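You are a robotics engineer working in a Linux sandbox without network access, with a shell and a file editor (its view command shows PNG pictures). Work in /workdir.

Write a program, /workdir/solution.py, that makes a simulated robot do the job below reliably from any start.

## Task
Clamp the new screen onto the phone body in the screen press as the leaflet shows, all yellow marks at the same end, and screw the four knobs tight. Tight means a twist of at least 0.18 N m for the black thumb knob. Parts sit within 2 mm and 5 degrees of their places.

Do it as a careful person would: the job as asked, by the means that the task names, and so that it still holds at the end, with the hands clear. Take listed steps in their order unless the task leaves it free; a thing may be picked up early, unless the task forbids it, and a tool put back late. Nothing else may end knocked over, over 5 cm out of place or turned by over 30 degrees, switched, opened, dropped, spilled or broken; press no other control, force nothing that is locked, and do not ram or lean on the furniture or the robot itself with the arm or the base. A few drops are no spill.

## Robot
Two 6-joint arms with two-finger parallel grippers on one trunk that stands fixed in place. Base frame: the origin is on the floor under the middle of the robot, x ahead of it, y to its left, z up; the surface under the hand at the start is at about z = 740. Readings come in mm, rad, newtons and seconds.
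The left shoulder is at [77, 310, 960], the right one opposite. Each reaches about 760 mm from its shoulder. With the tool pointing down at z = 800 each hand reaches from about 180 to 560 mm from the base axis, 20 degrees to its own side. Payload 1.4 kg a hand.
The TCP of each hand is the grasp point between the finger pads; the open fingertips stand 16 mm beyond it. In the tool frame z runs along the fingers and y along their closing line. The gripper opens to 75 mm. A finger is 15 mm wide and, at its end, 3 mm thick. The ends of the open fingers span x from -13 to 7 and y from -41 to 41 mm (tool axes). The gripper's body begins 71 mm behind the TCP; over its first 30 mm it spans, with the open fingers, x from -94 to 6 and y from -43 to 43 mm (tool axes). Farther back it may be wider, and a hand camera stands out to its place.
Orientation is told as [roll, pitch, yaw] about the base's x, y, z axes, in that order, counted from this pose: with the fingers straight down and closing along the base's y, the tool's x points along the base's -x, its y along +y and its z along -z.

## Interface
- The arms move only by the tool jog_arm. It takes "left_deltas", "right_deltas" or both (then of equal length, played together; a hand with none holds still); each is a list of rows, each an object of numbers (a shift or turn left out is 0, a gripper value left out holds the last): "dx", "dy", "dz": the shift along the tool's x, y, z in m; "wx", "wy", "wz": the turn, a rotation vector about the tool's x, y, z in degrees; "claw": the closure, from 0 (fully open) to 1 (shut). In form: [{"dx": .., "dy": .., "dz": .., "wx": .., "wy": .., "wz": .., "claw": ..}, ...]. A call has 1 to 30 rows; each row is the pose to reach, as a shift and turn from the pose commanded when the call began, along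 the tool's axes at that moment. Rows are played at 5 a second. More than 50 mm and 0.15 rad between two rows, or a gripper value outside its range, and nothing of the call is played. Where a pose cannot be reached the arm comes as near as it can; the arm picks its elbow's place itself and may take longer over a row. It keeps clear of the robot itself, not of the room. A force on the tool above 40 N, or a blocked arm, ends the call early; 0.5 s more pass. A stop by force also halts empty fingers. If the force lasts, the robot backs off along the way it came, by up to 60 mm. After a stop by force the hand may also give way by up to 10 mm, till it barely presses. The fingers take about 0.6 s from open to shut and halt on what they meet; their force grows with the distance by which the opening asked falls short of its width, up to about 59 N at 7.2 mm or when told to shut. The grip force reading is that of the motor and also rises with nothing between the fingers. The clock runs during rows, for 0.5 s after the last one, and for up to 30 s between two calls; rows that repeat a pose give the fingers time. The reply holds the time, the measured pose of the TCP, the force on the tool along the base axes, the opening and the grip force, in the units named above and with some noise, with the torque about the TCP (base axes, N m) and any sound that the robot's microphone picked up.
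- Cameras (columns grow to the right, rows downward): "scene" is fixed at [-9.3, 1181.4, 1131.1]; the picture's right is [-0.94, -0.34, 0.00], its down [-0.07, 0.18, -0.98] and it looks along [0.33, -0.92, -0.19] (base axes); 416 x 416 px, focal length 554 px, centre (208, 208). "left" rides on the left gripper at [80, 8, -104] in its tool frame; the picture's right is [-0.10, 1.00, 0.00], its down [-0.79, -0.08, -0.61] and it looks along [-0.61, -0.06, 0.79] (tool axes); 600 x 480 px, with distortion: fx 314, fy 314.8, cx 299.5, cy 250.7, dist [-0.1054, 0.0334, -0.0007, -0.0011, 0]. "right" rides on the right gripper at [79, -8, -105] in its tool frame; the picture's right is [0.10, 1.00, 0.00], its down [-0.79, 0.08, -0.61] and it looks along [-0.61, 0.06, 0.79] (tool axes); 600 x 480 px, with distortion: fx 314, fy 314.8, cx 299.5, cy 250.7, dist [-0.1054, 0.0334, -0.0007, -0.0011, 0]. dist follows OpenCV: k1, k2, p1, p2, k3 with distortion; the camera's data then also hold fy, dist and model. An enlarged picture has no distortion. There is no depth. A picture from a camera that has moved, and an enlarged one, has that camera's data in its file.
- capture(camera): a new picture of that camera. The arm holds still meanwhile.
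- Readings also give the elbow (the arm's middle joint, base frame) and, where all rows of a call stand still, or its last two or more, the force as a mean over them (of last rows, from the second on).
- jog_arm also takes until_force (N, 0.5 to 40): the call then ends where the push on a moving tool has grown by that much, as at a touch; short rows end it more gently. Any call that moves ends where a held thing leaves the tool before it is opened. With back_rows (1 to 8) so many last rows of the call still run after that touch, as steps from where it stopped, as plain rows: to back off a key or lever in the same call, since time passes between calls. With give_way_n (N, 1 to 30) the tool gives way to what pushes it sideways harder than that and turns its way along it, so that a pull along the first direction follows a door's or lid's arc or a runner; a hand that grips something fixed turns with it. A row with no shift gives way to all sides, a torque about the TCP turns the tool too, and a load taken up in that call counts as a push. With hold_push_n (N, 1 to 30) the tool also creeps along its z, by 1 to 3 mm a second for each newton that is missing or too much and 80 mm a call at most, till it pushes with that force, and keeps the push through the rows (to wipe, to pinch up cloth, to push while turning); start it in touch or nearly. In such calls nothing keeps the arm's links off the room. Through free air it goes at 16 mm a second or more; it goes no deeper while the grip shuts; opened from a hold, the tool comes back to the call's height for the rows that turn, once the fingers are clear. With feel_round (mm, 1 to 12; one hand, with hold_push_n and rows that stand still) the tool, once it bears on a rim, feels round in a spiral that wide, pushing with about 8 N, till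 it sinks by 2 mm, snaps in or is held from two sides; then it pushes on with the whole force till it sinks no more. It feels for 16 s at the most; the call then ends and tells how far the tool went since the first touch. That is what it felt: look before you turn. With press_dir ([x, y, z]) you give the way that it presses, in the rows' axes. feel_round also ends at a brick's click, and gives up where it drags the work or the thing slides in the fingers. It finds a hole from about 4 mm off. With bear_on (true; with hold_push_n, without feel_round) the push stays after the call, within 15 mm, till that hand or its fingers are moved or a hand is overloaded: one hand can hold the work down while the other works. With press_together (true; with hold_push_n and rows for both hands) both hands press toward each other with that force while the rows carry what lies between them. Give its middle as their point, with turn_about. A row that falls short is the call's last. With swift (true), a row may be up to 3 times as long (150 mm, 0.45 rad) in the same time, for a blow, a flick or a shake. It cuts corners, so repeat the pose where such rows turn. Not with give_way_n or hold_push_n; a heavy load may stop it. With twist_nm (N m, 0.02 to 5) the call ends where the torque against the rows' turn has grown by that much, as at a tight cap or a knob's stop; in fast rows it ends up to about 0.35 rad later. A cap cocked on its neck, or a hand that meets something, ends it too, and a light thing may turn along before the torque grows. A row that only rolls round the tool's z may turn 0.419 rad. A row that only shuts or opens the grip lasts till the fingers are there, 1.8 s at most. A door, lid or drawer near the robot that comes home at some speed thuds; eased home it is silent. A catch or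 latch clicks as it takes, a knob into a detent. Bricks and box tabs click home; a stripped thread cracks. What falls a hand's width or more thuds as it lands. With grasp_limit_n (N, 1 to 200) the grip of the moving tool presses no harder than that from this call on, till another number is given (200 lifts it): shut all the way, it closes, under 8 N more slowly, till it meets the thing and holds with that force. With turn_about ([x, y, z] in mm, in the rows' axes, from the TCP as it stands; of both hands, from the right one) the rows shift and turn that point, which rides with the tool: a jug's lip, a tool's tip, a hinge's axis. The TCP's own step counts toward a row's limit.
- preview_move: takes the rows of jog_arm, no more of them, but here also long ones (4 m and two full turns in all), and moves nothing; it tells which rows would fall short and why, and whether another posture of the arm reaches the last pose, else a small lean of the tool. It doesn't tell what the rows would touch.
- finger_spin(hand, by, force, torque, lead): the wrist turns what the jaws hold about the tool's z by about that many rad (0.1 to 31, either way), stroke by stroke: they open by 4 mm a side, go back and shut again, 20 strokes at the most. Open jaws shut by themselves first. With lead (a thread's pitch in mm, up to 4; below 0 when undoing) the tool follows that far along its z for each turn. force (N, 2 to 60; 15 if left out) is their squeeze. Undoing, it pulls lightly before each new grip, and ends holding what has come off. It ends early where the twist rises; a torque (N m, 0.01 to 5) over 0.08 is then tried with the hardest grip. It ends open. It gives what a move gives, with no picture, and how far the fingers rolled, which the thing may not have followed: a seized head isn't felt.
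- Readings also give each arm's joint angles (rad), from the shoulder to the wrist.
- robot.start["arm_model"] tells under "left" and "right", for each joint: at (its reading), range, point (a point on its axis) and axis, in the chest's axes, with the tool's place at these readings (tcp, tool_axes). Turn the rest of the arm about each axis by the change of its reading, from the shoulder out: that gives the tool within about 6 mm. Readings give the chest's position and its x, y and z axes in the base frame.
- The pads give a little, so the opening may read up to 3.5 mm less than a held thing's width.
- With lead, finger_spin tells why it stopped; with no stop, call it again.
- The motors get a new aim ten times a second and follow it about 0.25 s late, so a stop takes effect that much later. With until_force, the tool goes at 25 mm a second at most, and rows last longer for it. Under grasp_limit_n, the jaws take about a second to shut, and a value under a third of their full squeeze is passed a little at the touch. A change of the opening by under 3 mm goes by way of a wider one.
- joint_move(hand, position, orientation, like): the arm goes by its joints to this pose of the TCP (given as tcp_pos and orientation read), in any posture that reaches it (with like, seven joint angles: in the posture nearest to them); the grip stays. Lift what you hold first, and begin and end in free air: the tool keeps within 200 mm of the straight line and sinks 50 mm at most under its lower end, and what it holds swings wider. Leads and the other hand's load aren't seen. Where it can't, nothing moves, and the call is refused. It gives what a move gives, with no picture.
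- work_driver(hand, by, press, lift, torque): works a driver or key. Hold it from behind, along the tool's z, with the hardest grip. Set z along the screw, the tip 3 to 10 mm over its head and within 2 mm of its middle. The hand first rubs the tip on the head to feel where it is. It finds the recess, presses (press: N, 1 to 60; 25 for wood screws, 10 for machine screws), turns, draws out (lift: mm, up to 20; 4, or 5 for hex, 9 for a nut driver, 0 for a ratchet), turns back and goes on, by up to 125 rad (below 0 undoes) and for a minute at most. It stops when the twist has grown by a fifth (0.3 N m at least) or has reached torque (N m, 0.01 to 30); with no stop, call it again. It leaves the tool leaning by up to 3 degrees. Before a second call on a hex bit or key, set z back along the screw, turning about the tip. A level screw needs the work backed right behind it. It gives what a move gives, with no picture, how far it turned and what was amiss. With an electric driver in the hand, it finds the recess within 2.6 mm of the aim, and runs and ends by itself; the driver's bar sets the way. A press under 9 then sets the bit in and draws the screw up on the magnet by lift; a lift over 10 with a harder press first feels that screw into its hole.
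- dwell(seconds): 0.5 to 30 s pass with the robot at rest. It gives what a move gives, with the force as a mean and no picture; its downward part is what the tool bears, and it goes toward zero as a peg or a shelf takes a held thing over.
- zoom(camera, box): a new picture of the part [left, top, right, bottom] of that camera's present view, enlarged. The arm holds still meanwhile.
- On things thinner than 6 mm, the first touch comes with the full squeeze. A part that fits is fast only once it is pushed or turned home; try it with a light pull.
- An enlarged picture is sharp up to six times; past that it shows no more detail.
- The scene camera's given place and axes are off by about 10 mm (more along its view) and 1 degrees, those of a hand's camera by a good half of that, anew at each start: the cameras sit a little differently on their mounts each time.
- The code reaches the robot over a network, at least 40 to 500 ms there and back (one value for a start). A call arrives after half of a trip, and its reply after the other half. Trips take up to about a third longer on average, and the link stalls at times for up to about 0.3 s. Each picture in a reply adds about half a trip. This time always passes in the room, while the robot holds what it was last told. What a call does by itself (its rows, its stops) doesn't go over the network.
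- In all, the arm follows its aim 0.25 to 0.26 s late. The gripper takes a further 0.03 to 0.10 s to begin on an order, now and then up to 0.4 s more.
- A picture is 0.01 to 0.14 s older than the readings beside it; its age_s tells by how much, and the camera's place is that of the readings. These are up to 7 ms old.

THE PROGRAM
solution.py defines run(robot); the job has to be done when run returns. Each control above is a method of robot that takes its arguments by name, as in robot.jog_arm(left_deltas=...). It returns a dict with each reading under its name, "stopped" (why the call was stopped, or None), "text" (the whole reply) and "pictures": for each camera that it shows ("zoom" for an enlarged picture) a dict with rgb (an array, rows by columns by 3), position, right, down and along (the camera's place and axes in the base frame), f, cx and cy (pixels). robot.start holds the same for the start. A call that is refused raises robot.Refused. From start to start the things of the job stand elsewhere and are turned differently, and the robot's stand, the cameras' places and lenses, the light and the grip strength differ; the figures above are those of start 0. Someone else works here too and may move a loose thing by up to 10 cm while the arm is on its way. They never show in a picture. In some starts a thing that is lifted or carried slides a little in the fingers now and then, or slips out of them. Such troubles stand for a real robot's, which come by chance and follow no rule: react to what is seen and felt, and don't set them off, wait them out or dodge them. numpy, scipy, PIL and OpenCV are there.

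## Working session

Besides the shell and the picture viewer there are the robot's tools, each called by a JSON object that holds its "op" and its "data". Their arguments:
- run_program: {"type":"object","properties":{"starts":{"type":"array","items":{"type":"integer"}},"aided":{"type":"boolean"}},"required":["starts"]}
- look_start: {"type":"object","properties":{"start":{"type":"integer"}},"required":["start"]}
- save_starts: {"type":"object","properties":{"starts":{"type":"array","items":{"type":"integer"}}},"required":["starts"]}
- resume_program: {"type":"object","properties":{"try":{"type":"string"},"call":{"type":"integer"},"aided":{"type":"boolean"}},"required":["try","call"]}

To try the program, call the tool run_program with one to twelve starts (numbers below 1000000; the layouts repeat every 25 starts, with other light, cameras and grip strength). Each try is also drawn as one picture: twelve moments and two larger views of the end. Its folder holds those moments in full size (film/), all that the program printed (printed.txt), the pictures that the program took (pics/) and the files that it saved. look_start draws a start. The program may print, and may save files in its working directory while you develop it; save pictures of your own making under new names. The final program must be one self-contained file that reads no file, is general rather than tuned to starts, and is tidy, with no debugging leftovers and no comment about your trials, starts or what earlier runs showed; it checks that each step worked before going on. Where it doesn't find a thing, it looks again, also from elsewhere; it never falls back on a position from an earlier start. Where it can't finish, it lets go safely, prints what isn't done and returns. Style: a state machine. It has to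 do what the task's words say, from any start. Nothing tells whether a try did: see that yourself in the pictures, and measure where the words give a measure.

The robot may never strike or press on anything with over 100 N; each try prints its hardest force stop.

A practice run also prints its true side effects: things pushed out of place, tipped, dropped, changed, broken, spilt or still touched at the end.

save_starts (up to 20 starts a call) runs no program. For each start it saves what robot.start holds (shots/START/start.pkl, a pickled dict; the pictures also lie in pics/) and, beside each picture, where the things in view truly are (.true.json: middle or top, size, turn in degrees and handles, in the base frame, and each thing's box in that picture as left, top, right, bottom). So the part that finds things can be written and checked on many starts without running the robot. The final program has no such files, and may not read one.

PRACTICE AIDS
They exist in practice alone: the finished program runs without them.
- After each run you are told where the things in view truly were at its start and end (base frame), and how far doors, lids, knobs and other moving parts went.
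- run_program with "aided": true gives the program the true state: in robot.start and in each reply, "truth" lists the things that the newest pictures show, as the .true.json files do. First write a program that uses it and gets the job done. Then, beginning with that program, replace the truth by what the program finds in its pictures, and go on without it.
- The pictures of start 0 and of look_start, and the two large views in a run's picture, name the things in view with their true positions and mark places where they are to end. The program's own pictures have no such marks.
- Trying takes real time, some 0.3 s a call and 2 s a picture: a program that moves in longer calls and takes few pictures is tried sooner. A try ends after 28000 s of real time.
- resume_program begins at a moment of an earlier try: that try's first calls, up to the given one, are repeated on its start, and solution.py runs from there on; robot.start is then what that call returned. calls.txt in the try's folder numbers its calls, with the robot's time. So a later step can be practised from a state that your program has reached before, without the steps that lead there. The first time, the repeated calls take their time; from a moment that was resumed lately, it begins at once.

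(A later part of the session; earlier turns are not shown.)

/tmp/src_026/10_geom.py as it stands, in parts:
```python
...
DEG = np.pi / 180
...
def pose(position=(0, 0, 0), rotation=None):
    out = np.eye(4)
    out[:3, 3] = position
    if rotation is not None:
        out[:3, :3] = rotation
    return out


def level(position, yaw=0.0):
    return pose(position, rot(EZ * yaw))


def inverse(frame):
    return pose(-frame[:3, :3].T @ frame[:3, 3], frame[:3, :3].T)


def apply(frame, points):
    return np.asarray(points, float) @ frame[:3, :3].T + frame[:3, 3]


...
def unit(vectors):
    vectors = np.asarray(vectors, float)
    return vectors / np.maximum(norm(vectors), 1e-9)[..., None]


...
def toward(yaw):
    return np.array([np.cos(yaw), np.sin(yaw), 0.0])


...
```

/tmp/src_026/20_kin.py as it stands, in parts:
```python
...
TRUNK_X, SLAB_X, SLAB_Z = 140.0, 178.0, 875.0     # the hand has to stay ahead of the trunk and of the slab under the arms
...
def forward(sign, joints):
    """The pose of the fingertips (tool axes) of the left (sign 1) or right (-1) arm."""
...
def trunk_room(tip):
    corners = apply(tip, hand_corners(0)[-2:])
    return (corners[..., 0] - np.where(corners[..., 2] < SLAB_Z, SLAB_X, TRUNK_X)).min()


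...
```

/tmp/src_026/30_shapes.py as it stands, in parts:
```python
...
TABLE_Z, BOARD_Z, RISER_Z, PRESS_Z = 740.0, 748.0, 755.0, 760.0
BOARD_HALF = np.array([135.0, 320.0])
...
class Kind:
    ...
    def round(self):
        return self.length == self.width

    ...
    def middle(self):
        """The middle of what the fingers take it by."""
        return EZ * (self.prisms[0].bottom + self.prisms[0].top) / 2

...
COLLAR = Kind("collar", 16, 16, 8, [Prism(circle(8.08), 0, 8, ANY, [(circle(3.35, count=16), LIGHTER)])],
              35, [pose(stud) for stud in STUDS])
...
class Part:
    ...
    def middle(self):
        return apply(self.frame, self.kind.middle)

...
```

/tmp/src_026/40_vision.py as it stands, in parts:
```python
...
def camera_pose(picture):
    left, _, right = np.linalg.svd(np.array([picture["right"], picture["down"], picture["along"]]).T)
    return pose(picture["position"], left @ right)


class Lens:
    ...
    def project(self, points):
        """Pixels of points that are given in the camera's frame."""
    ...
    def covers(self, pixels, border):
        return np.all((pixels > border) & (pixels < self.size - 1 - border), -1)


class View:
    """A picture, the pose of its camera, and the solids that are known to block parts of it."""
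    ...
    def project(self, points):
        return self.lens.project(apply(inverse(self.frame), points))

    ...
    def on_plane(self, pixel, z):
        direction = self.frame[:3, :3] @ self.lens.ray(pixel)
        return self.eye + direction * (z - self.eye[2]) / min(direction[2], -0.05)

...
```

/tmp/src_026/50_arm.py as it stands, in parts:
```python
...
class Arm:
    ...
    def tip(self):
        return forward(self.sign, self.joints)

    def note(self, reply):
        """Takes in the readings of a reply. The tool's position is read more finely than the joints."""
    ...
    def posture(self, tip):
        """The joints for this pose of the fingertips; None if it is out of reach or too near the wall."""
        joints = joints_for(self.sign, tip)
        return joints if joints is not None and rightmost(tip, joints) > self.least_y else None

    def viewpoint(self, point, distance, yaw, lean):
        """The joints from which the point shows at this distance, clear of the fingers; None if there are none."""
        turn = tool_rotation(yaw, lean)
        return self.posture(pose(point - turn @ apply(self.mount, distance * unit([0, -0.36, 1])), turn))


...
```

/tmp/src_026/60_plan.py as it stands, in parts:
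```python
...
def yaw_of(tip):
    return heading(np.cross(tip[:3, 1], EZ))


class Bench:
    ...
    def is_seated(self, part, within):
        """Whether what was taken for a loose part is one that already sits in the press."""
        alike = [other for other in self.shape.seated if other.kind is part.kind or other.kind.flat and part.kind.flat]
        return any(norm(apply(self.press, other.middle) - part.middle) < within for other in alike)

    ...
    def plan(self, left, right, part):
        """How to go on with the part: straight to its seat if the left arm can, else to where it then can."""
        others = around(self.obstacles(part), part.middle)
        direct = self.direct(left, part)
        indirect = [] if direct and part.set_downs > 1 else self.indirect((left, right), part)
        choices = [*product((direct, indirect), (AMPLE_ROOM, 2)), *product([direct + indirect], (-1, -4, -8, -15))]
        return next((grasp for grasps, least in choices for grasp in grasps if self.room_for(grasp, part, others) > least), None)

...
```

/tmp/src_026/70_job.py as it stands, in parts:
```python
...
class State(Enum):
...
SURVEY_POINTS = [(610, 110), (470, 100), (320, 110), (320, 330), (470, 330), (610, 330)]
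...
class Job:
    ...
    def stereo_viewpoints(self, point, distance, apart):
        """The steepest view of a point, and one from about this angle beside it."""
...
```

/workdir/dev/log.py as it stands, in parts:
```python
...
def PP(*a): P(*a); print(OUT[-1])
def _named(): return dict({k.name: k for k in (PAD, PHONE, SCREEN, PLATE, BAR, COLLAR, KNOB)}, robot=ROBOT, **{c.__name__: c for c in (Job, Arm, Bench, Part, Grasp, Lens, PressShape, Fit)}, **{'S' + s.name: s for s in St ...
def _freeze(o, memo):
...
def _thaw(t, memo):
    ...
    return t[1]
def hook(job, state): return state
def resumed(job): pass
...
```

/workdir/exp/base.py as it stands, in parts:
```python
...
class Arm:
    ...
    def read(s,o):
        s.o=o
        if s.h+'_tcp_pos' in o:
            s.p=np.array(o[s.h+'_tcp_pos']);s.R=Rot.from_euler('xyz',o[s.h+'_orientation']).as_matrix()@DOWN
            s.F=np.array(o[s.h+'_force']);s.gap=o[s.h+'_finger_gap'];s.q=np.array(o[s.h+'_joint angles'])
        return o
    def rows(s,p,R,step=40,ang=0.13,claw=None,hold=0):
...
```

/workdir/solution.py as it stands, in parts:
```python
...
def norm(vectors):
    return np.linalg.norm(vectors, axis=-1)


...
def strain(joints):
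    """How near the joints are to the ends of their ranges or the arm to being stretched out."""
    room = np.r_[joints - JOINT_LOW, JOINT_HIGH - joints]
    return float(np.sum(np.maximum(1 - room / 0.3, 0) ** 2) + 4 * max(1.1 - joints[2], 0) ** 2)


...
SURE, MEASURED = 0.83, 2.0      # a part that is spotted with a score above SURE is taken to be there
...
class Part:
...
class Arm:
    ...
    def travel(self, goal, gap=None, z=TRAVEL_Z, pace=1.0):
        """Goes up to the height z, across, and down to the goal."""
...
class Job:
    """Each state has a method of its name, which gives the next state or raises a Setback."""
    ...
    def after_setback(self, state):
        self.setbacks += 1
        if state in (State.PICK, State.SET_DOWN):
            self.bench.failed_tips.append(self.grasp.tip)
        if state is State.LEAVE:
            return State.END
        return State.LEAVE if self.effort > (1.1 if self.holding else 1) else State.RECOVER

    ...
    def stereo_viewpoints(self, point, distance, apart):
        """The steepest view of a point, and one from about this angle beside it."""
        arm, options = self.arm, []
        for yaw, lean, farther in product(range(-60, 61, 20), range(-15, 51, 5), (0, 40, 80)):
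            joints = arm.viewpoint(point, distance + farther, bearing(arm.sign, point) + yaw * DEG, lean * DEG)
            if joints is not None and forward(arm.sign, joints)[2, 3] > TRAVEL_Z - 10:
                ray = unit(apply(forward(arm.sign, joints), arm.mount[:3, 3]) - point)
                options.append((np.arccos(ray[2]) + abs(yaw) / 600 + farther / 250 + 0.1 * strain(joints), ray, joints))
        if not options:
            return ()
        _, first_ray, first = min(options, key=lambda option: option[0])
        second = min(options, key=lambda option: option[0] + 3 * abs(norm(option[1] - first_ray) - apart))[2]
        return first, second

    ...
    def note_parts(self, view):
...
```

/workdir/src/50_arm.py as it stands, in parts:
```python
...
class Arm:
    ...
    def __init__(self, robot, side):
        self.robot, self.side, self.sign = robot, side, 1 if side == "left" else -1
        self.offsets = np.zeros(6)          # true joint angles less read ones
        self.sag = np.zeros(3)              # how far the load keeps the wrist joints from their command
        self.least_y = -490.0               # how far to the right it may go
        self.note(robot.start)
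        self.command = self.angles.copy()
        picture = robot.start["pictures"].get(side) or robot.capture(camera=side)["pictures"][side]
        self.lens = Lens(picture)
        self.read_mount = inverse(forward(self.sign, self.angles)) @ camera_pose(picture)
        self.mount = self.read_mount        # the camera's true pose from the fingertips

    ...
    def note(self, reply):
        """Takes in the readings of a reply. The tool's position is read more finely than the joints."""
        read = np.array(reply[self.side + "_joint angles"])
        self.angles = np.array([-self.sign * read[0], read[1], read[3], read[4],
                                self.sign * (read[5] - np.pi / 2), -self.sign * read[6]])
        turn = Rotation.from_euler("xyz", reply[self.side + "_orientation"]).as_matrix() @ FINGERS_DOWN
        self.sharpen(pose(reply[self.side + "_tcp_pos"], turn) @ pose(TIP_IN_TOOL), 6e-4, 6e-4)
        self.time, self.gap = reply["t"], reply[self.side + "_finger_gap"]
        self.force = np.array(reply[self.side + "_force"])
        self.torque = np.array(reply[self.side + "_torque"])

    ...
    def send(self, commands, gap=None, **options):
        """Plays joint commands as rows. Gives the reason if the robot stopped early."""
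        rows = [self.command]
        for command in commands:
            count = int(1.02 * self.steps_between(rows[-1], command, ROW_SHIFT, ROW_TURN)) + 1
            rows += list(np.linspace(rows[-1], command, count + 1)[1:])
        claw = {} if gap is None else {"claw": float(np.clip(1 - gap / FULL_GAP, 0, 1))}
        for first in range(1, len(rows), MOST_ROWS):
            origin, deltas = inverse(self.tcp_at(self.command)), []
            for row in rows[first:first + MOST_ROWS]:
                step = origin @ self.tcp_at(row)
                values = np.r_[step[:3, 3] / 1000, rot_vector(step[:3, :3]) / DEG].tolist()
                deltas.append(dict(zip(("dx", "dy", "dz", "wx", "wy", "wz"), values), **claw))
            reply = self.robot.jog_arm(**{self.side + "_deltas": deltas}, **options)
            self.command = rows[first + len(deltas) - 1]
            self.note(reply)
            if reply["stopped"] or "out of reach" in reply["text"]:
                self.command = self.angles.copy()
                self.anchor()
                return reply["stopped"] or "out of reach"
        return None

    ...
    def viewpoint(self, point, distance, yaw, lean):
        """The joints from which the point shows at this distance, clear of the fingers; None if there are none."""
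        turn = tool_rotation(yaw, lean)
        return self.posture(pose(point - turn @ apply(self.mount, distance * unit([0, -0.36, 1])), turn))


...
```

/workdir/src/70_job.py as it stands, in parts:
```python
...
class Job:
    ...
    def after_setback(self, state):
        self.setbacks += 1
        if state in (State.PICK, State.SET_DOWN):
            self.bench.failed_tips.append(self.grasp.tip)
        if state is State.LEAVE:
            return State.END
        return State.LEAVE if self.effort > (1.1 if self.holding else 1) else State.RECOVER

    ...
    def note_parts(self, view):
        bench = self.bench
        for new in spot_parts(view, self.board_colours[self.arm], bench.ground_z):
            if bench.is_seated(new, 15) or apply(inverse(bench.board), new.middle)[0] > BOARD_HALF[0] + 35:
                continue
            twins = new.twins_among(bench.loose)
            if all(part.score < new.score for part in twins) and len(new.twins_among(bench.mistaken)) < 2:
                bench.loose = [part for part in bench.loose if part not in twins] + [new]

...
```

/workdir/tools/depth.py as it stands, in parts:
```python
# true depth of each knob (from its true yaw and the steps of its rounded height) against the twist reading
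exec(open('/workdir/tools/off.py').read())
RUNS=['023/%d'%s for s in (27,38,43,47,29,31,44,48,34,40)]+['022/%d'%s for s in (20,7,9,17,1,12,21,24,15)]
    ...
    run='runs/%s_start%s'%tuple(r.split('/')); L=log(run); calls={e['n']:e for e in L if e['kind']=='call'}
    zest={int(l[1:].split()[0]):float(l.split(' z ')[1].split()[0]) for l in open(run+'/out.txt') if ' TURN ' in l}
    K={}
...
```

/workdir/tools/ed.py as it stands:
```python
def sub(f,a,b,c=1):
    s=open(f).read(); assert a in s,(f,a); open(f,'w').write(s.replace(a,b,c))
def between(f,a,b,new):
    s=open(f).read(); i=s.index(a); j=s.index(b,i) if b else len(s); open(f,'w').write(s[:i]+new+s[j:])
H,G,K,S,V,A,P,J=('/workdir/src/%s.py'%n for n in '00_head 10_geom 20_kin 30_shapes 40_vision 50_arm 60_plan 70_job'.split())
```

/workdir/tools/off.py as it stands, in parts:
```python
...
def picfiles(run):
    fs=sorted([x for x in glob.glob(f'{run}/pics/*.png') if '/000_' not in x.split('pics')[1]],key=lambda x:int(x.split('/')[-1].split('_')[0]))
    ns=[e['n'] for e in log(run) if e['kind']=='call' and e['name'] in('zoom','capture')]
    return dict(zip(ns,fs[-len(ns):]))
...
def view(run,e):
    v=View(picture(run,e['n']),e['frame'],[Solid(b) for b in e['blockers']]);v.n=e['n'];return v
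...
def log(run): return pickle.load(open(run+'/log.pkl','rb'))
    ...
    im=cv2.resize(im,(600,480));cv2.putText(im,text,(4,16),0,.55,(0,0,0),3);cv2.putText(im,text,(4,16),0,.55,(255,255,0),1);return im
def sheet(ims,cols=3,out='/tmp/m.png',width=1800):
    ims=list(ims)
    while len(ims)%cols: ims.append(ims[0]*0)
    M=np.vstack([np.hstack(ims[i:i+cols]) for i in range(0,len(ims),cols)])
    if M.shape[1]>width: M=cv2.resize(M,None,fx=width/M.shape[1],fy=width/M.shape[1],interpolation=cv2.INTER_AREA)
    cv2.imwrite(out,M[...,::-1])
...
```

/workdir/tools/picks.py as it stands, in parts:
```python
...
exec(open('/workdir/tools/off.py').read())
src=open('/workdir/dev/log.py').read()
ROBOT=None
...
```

View /workdir/runs/026_start97/film.png

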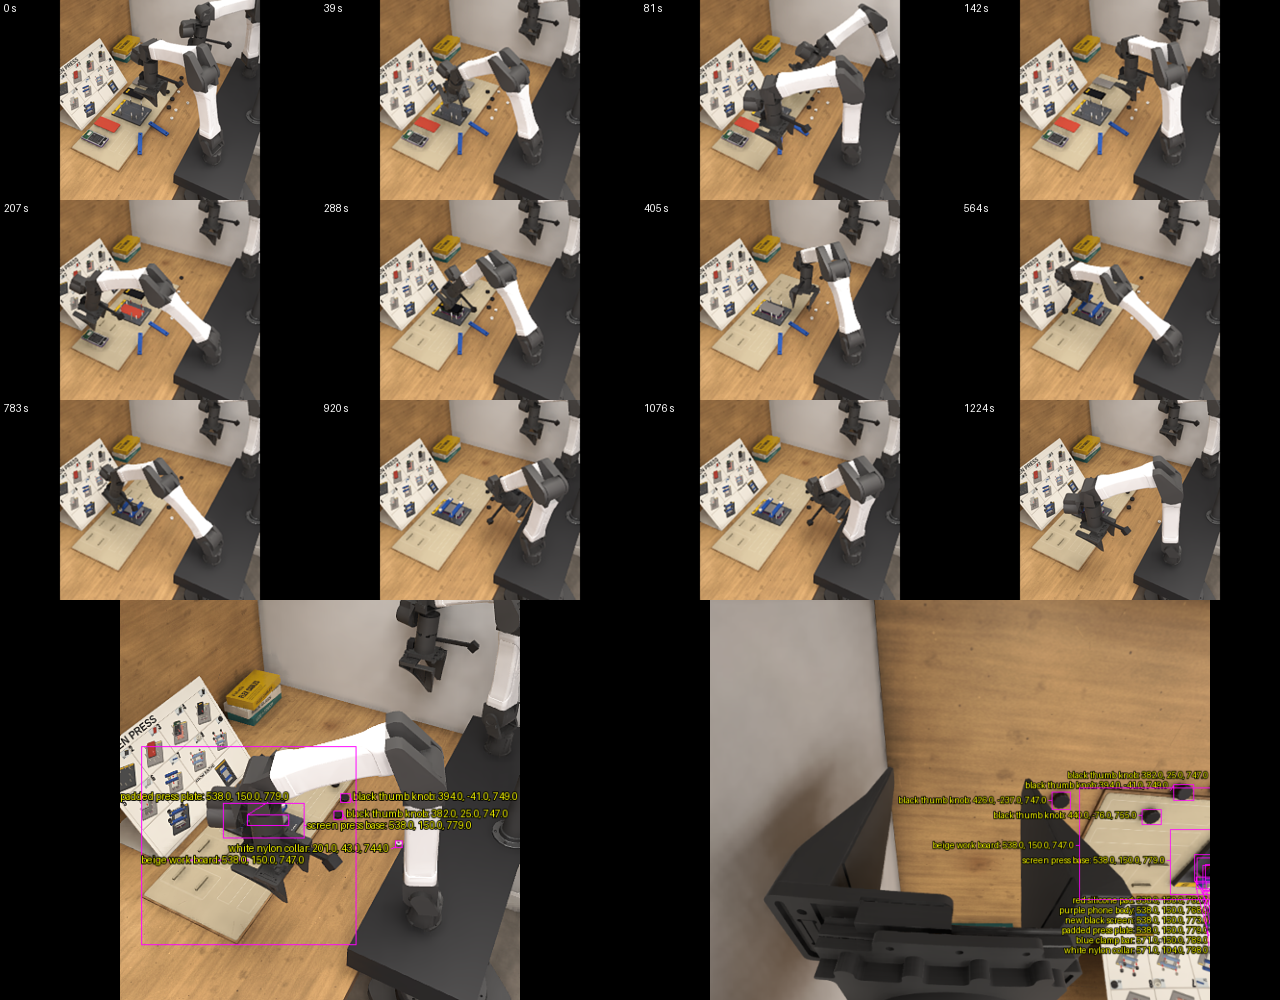

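View /workdir/runs/026_start98/film.png

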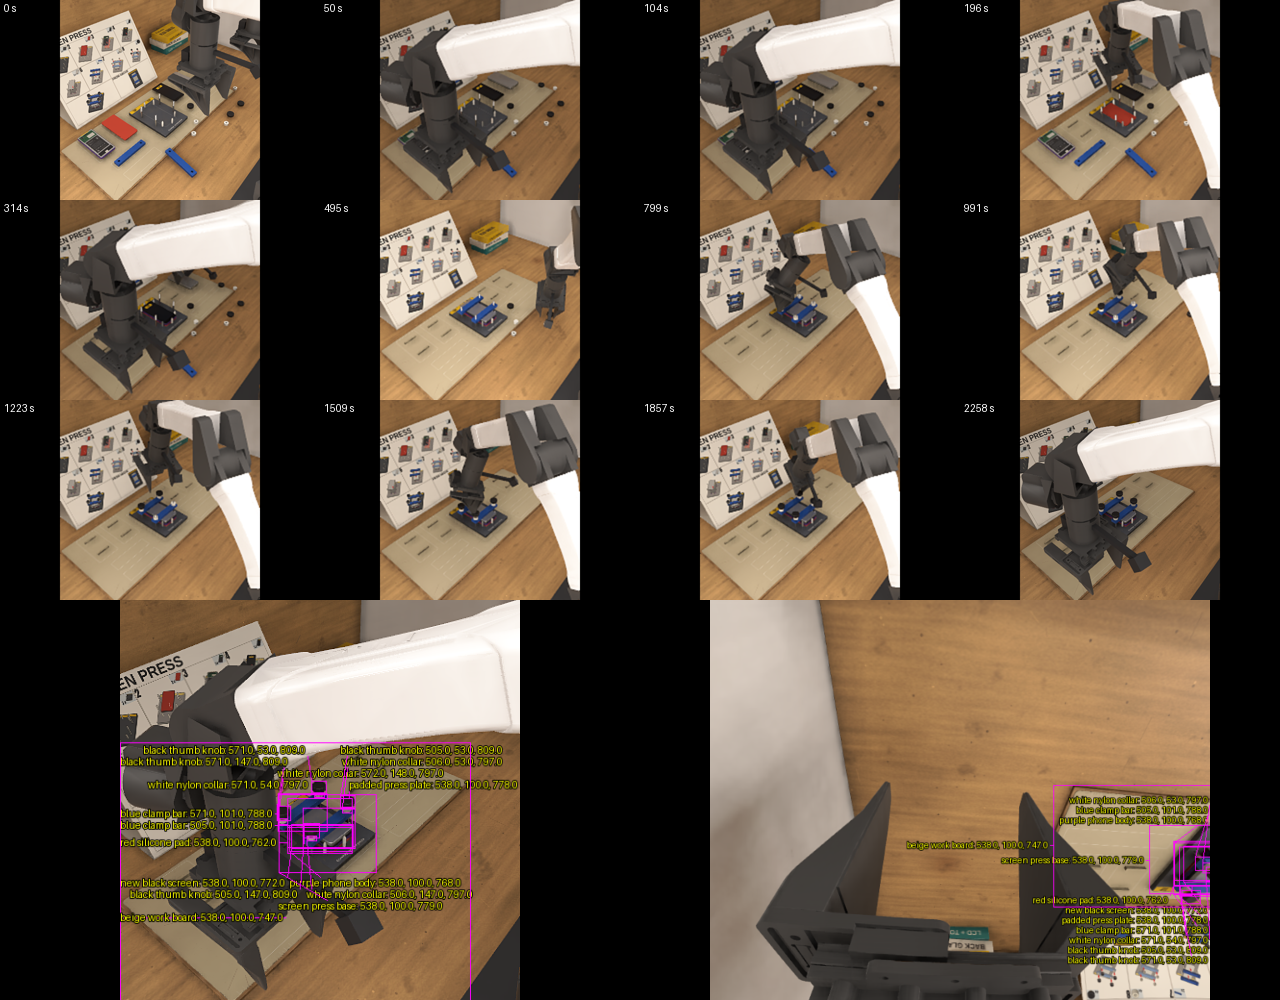

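```bash
cd /workdir && sed -n '500,540p;700,719p' runs/026_start97/calls.txt | awk '{printf "%s:%s:%s ",$1,$2,$4}'; echo; cat > /tmp/n97.py <<'E'
exec(open('/workdir/tools/off.py').read())
src=open('/workdir/dev/log.py').read()
ROBOT=None
exec(src[src.index('def _named'):src.index('def hook')]); _NAMED=_named()
fs=sorted(glob.glob('runs/026_start97/pics/*.json'),key=lambda x:int(x.split('/')[-1].split('_')[0]))
for f in fs[-7:]:
    p=json.load(open(f)); print(f.split('/')[-1],np.round(p['position']),np.round(p['along'],2))
L=log('runs/024_start55')
e=[e for e in L if e['kind']=='state' and e['name']=='MEASURE' and _thaw(e['job'],{}).part.kind is COLLAR][-1]
pickle.dump(e['job'],open('/tmp/job55.pkl','wb'))
job=_thaw(e['job'],{}); arm=job.arm=job.left
part=job.part; part.frame=level((201,43,740),0)
prev=None
for j in job.stereo_viewpoints(part.middle,229,30*DEG):
    t=forward(1,j); print('view',j,t[:3,3].round(),'cam',apply(t,arm.mount[:3,3]).round(),'room',trunk_room(t))
    if prev is not None: print('between',[round(trunk_room(forward(1,q))) for q in np.linspace(prev,j,8)])
    prev=j
g=job.bench.plan(job.left,job.right,part)
print(g and (g.arm.side,yaw_of(g.tip)/DEG,np.arcsin(-g.tip[2,0])/DEG,g.seat is not None,trunk_room(g.tip),g.joints))
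for r in sorted(glob.glob('runs/02[2-4]_*')):
    n=0
    for l in open(r+'/out.txt') if os.path.exists(r+'/out.txt') else []:
        if 'TEXT' in l and 'reach' in l and n<1: n+=1; print(r,l[:330].strip())
E
timeout 100 python3 /tmp/n97.py
```

```text
500:918.0:jog_arm 501:919.9:jog_arm 502:922.2:jog_arm 503:922.3:zoom 504:924.2:jog_arm 505:925.1:joint_move 506:926.3:jog_arm 507:928.2:jog_arm 508:930.5:jog_arm 509:930.6:zoom 510:932.5:jog_arm 511:933.4:joint_move 512:934.6:jog_arm 513:936.5:jog_arm 514:938.8:jog_arm 515:938.9:zoom 516:940.9:jog_arm 517:941.7:joint_move 518:943.0:jog_arm 519:944.8:jog_arm 520:947.1:jog_arm 521:947.2:zoom 522:949.2:jog_arm 523:950.0:joint_move 524:951.3:jog_arm 525:953.1:jog_arm 526:955.4:jog_arm 527:955.5:zoom 528:957.5:jog_arm 529:958.3:joint_move 530:959.6:jog_arm 531:961.4:jog_arm 532:963.7:jog_arm 533:963.9:zoom 534:965.8:jog_arm 535:967.2:jog_arm 536:969.0:jog_arm 537:971.3:jog_arm 538:971.5:zoom 539:973.4:jog_arm 540:974.2:joint_move 700:1196.8:zoom 701:1198.7:jog_arm 702:1199.5:joint_move 703:1200.8:jog_arm 704:1202.7:jog_arm 705:1204.9:jog_arm 706:1205.1:zoom 707:1207.0:jog_arm 708:1207.9:joint_move 709:1209.1:jog_arm 710:1211.0:jog_arm 711:1213.2:jog_arm 712:1213.4:zoom 713:1215.3:jog_arm 714:1216.7:jog_arm 715:1221.8:jog_arm 716:1223.5:jog_arm 
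733_zoom.json [310. 113. 947.] [-0.72 -0.58 -0.38]
739_zoom.json [310. 112. 948.] [-0.72 -0.58 -0.38]
745_zoom.json [311. 112. 946.] [-0.72 -0.58 -0.38]
751_zoom.json [311. 112. 946.] [-0.72 -0.58 -0.38]
758_zoom.json [311. 112. 948.] [-0.72 -0.58 -0.38]
764_zoom.json [310. 112. 948.] [-0.72 -0.58 -0.38]
770_zoom.json [312. 111. 948.] [-0.72 -0.58 -0.38]
view [-1.07  0.72  1.34  1.35  0.    0.  ] [217.  16. 864.] cam [ 203.   58. 1013.] room 30.48720668973536
view [-0.93 -0.08  2.15  0.9  -0.19  0.82] [213.  96. 898.] cam [ 243.  205. 1004.] room 1.9557373690338693
between [30, 34, 33, 31, 29, 27, 15, 2]
('left', np.float64(-15.000000000000046), np.float64(-29.999999999999996), False, np.float64(32.836923682870975), array([-0.83,  0.95,  1.59,  1.06, -0.27, -0.5 ]))
runs/022_start22 [7659 17375]    TEXT ["left hand out of reach, approached as far as the arm can: row 1 (row 1: the arm can't take that pose from this posture; short by 9.0 mm and 0.017 rad)"]
```

```bash
cd /workdir && cat > /tmp/s97.py <<'E'
exec(open('/workdir/tools/off.py').read())
run='runs/026_start97'
calls=[l.split() for l in open(run+'/calls.txt')]
ns=[int(c[0]) for c in calls if c[3] in('zoom','capture')]
fs=sorted([x for x in glob.glob(run+'/pics/*.png') if '/000_' not in x.split('pics')[1]],key=lambda x:int(x.split('/')[-1].split('_')[0]))
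print(len(ns),len(fs))
print(' '.join('%s:%s'%(c[0],c[3][:3]) for c in calls[425:490]))
ims=[]
for f in fs:
    k=int(f.split('/')[-1].split('_')[0])
    if 485<=k<=540:
        p=json.load(open(f[:-3]+'json')); print(f.split('/')[-1],np.round(p['position']),end='; ')
        im=cv2.resize(cv2.imread(f)[...,::-1],(600,480)); cv2.putText(im,f.split('/')[-1],(4,30),0,1,(255,255,0),2); ims.append(im)
sheet(ims[-30:],6,'/tmp/m.png',1900)
E
python3 /tmp/s97.py; sed -n '/^def board_colour/,/^def find_lie/p' src/40_vision.py
```

```text
217 217
426:zoo 427:zoo 428:jog 429:zoo 430:jog 431:zoo 432:jog 433:zoo 434:jog 435:jog 436:zoo 437:jog 438:jog 439:zoo 440:jog 441:zoo 442:zoo 443:jog 444:zoo 445:zoo 446:jog 447:jog 448:jog 449:zoo 450:zoo 451:jog 452:zoo 453:zoo 454:jog 455:jog 456:jog 457:jog 458:joi 459:zoo 460:zoo 461:jog 462:jog 463:zoo 464:jog 465:zoo 466:jog 467:cap 468:jog 469:cap 470:jog 471:jog 472:zoo 473:jog 474:zoo 475:jog 476:cap 477:jog 478:cap 479:jog 480:zoo 481:jog 482:joi 483:jog 484:jog 485:jog 486:zoo 487:jog 488:joi 489:jog 490:jog
487_zoom.png [250. 144. 874.]; 489_zoom.png [412. 152. 918.]; 490_zoom.png [412. 152. 918.]; 492_zoom.png [415. 151. 917.]; 493_zoom.png [415. 151. 917.]; 498_zoom.png [414. 152. 898.]; 499_zoom.png [414. 152. 898.]; 501_zoom.png [415. 151. 887.]; 502_zoom.png [415. 151. 887.]; 508_zoom.png [428. 189. 976.]; 509_zoom.png [428. 189. 976.]; 512_zoom.png [ 500. -135.  896.]; 514_zoom.png [ 571. -290.  872.]; 516_right.png [448. -55. 941.]; 518_right.png [ 522. -228.  947.]; 521_zoom.png [459. 150. 929.]; 524_zoom.png [516. 247. 899.]; 526_left.png [ 463.  236. 1016.]; 528_left.png [ 400.   96. 1023.]; 530_zoom.png [311. 112. 952.]; 536_zoom.png [311. 112. 947.]; def board_colour(views, press):
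    """The board's colour in these views of one camera, against which other colours are judged."""
    grid = np.array(list(product(range(-120, 0, 8), [*range(-300, -90, 8), *range(90, 300, 8)], [BOARD_Z - PRESS_Z])))
    points = apply(press, grid)
    return np.median(np.vstack([view.sample(view.project(points)[None])[0][view.sees(points, 5)] for view in views]), 0)


def flat_kind_at(view, frame, board):
    """Which of the four flat parts lies at this pose, by the colours of its top."""
    points = apply(frame, list(product(range(-54, 55, 3), range(-22, 23, 3), [0])))
    colours = view.sample(view.project(points)[None])[0][view.sees(points, 3)]
    red, green, blue = (colours / board + 0.03).T
    if len(red) < 0.9 * len(points):
        return None
    if np.median(red / green) > 1.8:
        return PAD
    if np.mean((green > 1.3 * red) & (green > 0.95 * blue)) > 0.02:
        return PHONE
    labelled = np.mean((blue < 0.6 * green) & (green > 0.5)) > 0.01
    return SCREEN if np.median(green) < (0.7 if labelled else 0.4) else PLATE


def spot_parts(view, board, ground_z):
    """What in the view may be a part, with its rough pose."""
    plan = Plan(view, RISER_Z)
    red, green, blue = np.moveaxis(plan.rgb / board + 0.03, -1, 0)
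    bluish, dark = ramp(blue / red, 1.06, 1.16), ramp(red, 0.6, 0.45)
    deep_blue = ramp(blue / red, 2.0, 2.8) * ramp(blue, 0.25, 0.45)
    bright = np.clip(60 * blue, 0, 255).astype(np.uint8)
    disc = cv2.getStructuringElement(cv2.MORPH_ELLIPSE, (17, 17))
    filled = cv2.morphologyEx(bright, cv2.MORPH_CLOSE, np.ones((5, 5), np.uint8))
    white = ramp((filled + 1.0) / (cv2.morphologyEx(filled, cv2.MORPH_OPEN, disc) + 1.0), 1.05, 1.25)
    searches = ((PAD, np.max([bluish, dark, ramp(red / green, 1.8, 2.4)], 0), 16, 0.55),
                (BAR, deep_blue, 14, 0.5),
                (KNOB, dark * (1 - deep_blue), 14, 0.45),
                (COLLAR, white * ramp(blue / red, 0.85, 1.05) * (1 - deep_blue), 10, 0.4))
    found = []
    for like, likeness, rim, least in searches:
        for score, frame in plan.patches(likeness, like.length, like.width, rim, least):
            kind = flat_kind_at(view, frame, board) if like.flat else like
            if kind is not None:
                pixel = view.project(frame[:3, 3])
                feet = np.linspace(*(view.on_plane(pixel, z + kind.height / 2) for z in (PRESS_Z + 40, TABLE_Z)), 61)
                feet -= EZ * kind.height / 2
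                foot = feet[np.argmax(feet[:, 2] < ground_z(feet) + (4 if kind.flat else 0.5))]
                found.append(Part(kind, pose(foot, frame[:3, :3]), score))
    return found


def find_lie(views, kind, frame):
```

View /tmp/m.png

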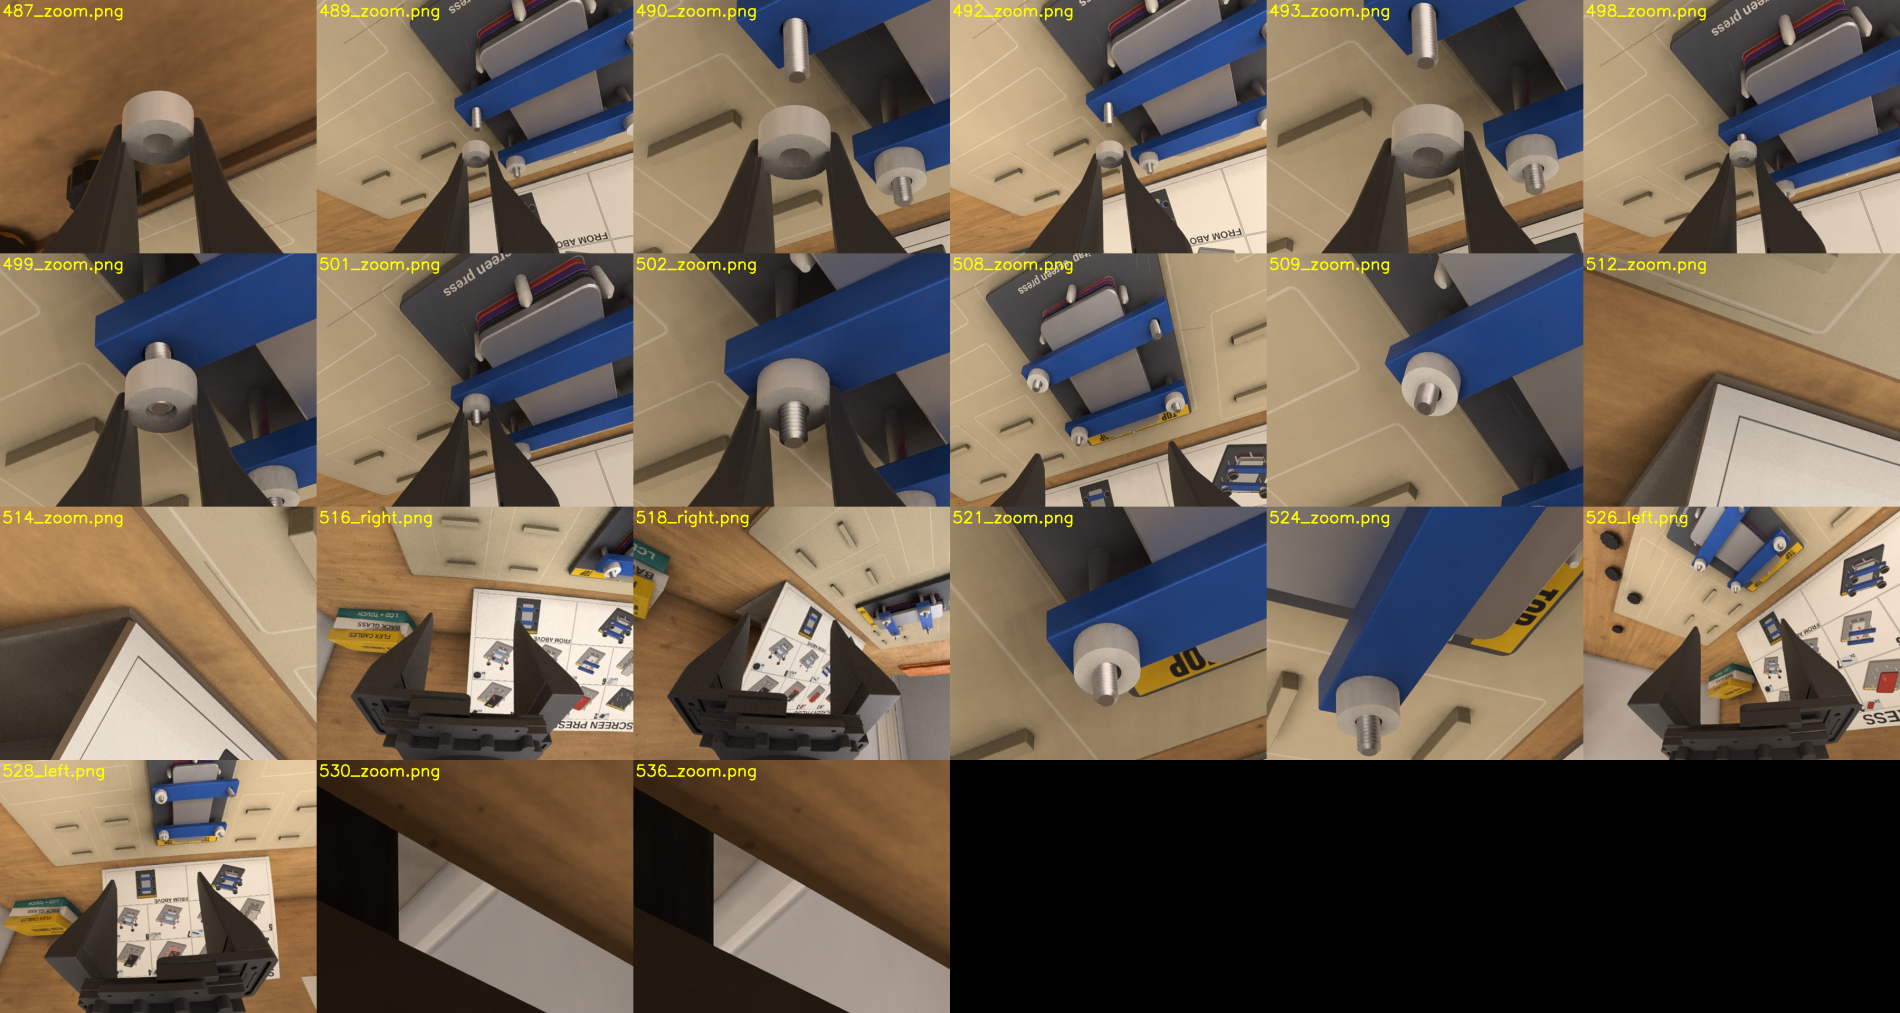

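```bash
cd /workdir && python3 - <<'E'
exec(open('tools/ed.py').read())
sub(A,'''        self.note(robot.start)
''','''        self.unreached = []                 # the joints at the ends of moves that the robot could not make
        self.note(robot.start)
''')
sub(A,'''in reply["text"]:
                self.command = self.angles.copy()
''','''in reply["text"]:
                if not reply["stopped"]:
                    self.unreached.append(rows[-1] + self.offsets)
                self.command = self.angles.copy()
''')
sub(A,'''        return self.posture(pose(point - turn @ apply(self.mount, distance * unit([0, -0.36, 1])), turn))
''','''        joints = self.posture(pose(point - turn @ apply(self.mount, distance * unit([0, -0.36, 1])), turn))
        return None if joints is None or any(abs(joints - other).max() < 0.25 for other in self.unreached) else joints
''')
sub(J,'''        if state is State.LEAVE:
            return State.END
''','''        if state is State.MEASURE:
            self.part.score *= 0.9
        if state is State.LEAVE:
            return State.END
''')
sub(J,'''            if bench.is_seated(new, 15) or apply(inverse(bench.board), new.middle)[0] > BOARD_HALF[0] + 35:
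''','''            on_bench = new.middle[0] > TRUNK_X and apply(inverse(bench.board), new.middle)[0] < BOARD_HALF[0] + 35
            if bench.is_seated(new, 15) or not on_bench:
''')
E
cat > /tmp/c97.py <<'E'
exec(open('/workdir/tools/off.py').read())
src=open('/workdir/dev/log.py').read()
ROBOT=None
exec(src[src.index('def _named'):src.index('def hook')]); _NAMED=_named()
def V(f):
    p=json.load(open(f[:-3]+'json'));p['rgb']=cv2.imread(f)[...,::-1]; return View(p,camera_pose(p),[])
v=V('runs/026_start97/pics/530_zoom.png'); print('ghost',v.on_plane(np.array(v.rgb.shape[1::-1])/2,744))
# coverage near the trunk in later surveys, and ghosts that were noted near it
job=_thaw(pickle.load(open('/tmp/job55.pkl','rb')),{})
for a in job.arms: a.unreached=[]
for s in range(4):
    nudge, yaw = 40 * toward(2.0 * s) * min(s, 1), 0.4 * np.sin(2.0 * s); seen=np.zeros(5,int)
    pts=np.array([(201,43,744),(190,0,744),(190,200,744),(190,-200,744),(220,400,744)],float)
    for arm in job.arms:
        for x,y in SURVEY_POINTS:
            j=next((j for j in (arm.viewpoint(np.array([x,arm.sign*y,TABLE_Z])+nudge,340,yaw,l*DEG) for l in range(0,50,4)) if j is not None),None)
            if j is not None: seen+=arm.lens.covers(arm.lens.project(apply(inverse(forward(arm.sign,j)@arm.mount),pts)),18)
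    print('survey',s,seen)
job.arm=job.left; p=np.array([201,43,744.])
for i in range(3):
    a,b=job.stereo_viewpoints(p,229,30*DEG); print([round(trunk_room(forward(1,j))) for j in (a,b)]); job.left.unreached.append(b)
for s in (50,55,61,64,58,70):
    L=log('runs/024_start%d'%s); e=[e for e in L if e['kind']=='state' and e['name']=='CHOOSE'][0]
    print(s,[(q.kind.name,round(q.score,2),*q.middle[:2].round().tolist()) for q in _thaw(e['job'],{}).bench.loose if q.middle[0]<215 and q.score>.7])
E
timeout 100 python3 /tmp/c97.py; sed -n '/^class Plan/,/^def spot_press/p' src/40_vision.py; python3 tools/lint.py | grep -v "unused local"
```

```text
ghost [138.8  -33.82 744.  ]
survey 0 [1 0 0 0 0]
survey 1 [1 2 2 1 2]
survey 2 [2 2 1 2 0]
survey 3 [0 0 0 0 0]
[30, 2]
[30, 2]
[30, 3]
50 []
55 []
61 []
64 []
58 []
70 []
class Plan:
    """A view redrawn as seen from straight above, on the level z. Rows run along x and columns along y."""
    CELL = 2.0
    CORNER, SIZE = np.array([130.0, -520.0]), (335, 560)

    def __init__(self, view, z):
        self.z = z
        grid = np.dstack([np.moveaxis(np.indices(self.SIZE), 0, -1) * self.CELL + self.CORNER, np.full(self.SIZE, z)])
        self.rgb = np.maximum(view.sample(view.project(grid)), 0)
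        self.seen = view.sees(grid.reshape(-1, 3), 3).reshape(self.SIZE)
        self.seen &= norm(grid - view.eye) < 1.8 * (view.eye[2] - z)

    def patches(self, likeness, length, width, rim, least, seen_part=0.7):
        """Where a patch of this size is like the thing and its rim is not: scores with level poses."""
        half = int((np.hypot(length, width) / 2 + rim) / self.CELL) + 1
        x, y = (np.indices((2 * half + 1, 2 * half + 1)) - half) * self.CELL
        seen = self.seen.astype(np.float32)
        layers = np.dstack([likeness.astype(np.float32) * seen, seen])
        yaws = [0.0] if length == width else np.arange(0, np.pi, 7.5 * DEG)
        scores = []
        for yaw in yaws:
            along, across = x * np.cos(yaw) + y * np.sin(yaw), y * np.cos(yaw) - x * np.sin(yaw)
            outside = (np.hypot(x, y) - width / 2 if length == width
                       else np.maximum(abs(along) - length / 2, abs(across) - width / 2))
            inner, outer = (cv2.filter2D(layers, -1, (mask / mask.sum()).astype(np.float32), borderType=cv2.BORDER_CONSTANT)
                            for mask in (outside < 0, (outside > rim / 2) & (outside < rim)))
            scores.append(inner[..., 0] / np.maximum(inner[..., 1], seen_part)
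                          - (outer[..., 0] + np.maximum(seen_part - outer[..., 1], 0)) / np.maximum(outer[..., 1], seen_part))
        best, turn = np.max(scores, 0), np.argmax(scores, 0)
        found = []
        while best.max() > least and len(found) < 12:
            row, column = np.unravel_index(best.argmax(), self.SIZE)
            place = np.r_[self.CORNER + self.CELL * np.array([row, column]), self.z]
            found.append((float(best[row, column]), level(place, yaws[turn[row, column]])))
            cv2.circle(best, (int(column), int(row)), int(max(0.4 * length, 18) / self.CELL), 0, -1)
        return found


def ramp(values, low, high):
    return np.clip((values - low) / (high - low), 0, 1)


def yellow_at(view, points):
    """How yellow the picture is where it shows these points, from 0 to 1."""
    points = points[view.sees(points)]
    if len(points) == 0:
        return 0.0
    red, green, blue = view.sample(view.project(points)[None])[0].T + 5
    return float(np.mean(ramp(blue / green, 0.55, 0.4) * (green > 0.6 * red)))


def marked_end_first(views, kind, frame):
    """The pose of a phone body or screen with its x to the yellow mark; None if no mark shows."""
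    end = np.array(list(product(np.arange(42, 61.5, 0.5), range(-12, 13, 2), [kind.height])))
    frames = [frame, frame @ level((0, 0, 0), np.pi)]
    yellow = [np.mean([yellow_at(view, apply(frame, end)) for view in views]) for frame in frames]
    return frames[np.argmax(yellow)] if max(yellow) > 0.01 + 2 * min(yellow) else None


def spot_press(view, shape):
unused globals []
unused methods []
unknown attrs ['CELL', 'CORNER', 'SIZE']
long lines 0 lines 2002
```

```bash
cd /workdir && python3 - <<'E'
exec(open('tools/ed.py').read())
sub(J,'new.middle[0] > TRUNK_X and','new.middle[0] > TRUNK_X + 20 and')
sub(J,'''                ray = unit(apply(forward(arm.sign, joints), arm.mount[:3, 3]) - point)
                options.append((np.arccos(ray[2]) + abs(yaw) / 600 + farther / 250 + 0.1 * strain(joints), ray, joints))
''','''                tip = forward(arm.sign, joints)
                ray, cramp = unit(apply(tip, arm.mount[:3, 3]) - point), strain(joints) + max(3 - trunk_room(tip) / 5, 0)
                options.append((np.arccos(ray[2]) + abs(yaw) / 600 + farther / 250 + 0.1 * cramp, ray, joints))
''')
E
cat > /tmp/d97.py <<'E'
exec(open('/workdir/tools/off.py').read())
src=open('/workdir/dev/log.py').read()
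ROBOT=None
exec(src[src.index('def _named'):src.index('def hook')]); _NAMED=_named()
job=_thaw(pickle.load(open('/tmp/job55.pkl','rb')),{})
for a in job.arms: a.unreached=[]
arm=job.arm=job.left
for p in ((201,43,744.),(234,-23,747.),(400,0,750.)):
    vs=job.stereo_viewpoints(np.array(p),229,30*DEG); r=[unit(apply(forward(1,j),arm.mount[:3,3])-p) for j in vs]
    print(p,[round(trunk_room(forward(1,j))) for j in vs],round(norm(r[0]-r[1])/DEG))
# note_parts on the logged survey
R='runs/024_start55'; job.bench.loose=[]; job.bench.shape.seated=[]
for e in log(R):
    if e['kind']=='look' and e['state']=='SURVEY':
        job.arm=job.left if e['side']=='left' else job.right; job.note_parts(view(R,e))
print(sorted(p.kind.name for p in job.bench.loose if p.score>SURE))
# a fresh Arm and an out-of-reach reply
st=pickle.load(open(sorted(glob.glob('shots/*/start.pkl'))[0],'rb'))
class Rb:
    start=st
    class Refused(Exception): pass
    def jog_arm(s,**k): return dict(st,stopped=None,text='left hand out of reach')
    def joint_move(s,**k): return st
j=Job(Rb()); g=j.left.viewpoint(np.array([400,100,740.]),300,0,0.3)
try: j.left.travel(g)
except Setback as e: print(e,len(j.left.unreached),j.left.viewpoint(np.array([400,100,740.]),300,0,0.3))
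j.part=Part(COLLAR,pose(),0.9); print(j.after_setback(State.MEASURE),j.part.score)
E
timeout 100 python3 /tmp/d97.py; cat src/*.py > solution.py && python3 -m py_compile solution.py && python3 tools/lint.py | grep -v "unused local"; diff /tmp/solution_026.py solution.py; cp solution.py /tmp/solution_027.py
```

```text
(201, 43, 744.0) [30, 2] 29
(234, -23, 747.0) [69, 26] 30
(400, 0, 750.0) [173, 130] 29
['clamp bar', 'clamp bar', 'collar', 'collar', 'collar', 'collar', 'collar', 'knob', 'knob', 'knob', 'knob', 'knob', 'phone body', 'press plate', 'red pad', 'screen']
the left arm stopped: out of reach 1 None
State.RECOVER 0.81
unused globals []
unused methods []
unknown attrs ['CELL', 'CORNER', 'SIZE']
long lines 0 lines 2003
846a847
>         self.unreached = []                 # the joints at the ends of moves that the robot could not make
902a904,905
>                 if not reply["stopped"]:
>                     self.unreached.append(rows[-1] + self.offsets)
1050c1053,1054
<         return self.posture(pose(point - turn @ apply(self.mount, distance * unit([0, -0.36, 1])), turn))
---
>         joints = self.posture(pose(point - turn @ apply(self.mount, distance * unit([0, -0.36, 1])), turn))
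>         return None if joints is None or any(abs(joints - other).max() < 0.25 for other in self.unreached) else joints
1417a1422,1423
>         if state is State.MEASURE:
>             self.part.score *= 0.9
1841,1842c1847,1849
<                 ray = unit(apply(forward(arm.sign, joints), arm.mount[:3, 3]) - point)
<                 options.append((np.arccos(ray[2]) + abs(yaw) / 600 + farther / 250 + 0.1 * strain(joints), ray, joints))
---
>                 tip = forward(arm.sign, joints)
>                 ray, cramp = unit(apply(tip, arm.mount[:3, 3]) - point), strain(joints) + max(3 - trunk_room(tip) / 5, 0)
>                 options.append((np.arccos(ray[2]) + abs(yaw) / 600 + farther / 250 + 0.1 * cramp, ray, joints))
1873c1880,1881
<             if bench.is_seated(new, 15) or apply(inverse(bench.board), new.middle)[0] > BOARD_HALF[0] + 35:
---
>             on_bench = new.middle[0] > TRUNK_X + 20 and apply(inverse(bench.board), new.middle)[0] < BOARD_HALF[0] + 35
>             if bench.is_seated(new, 15) or not on_bench:
```

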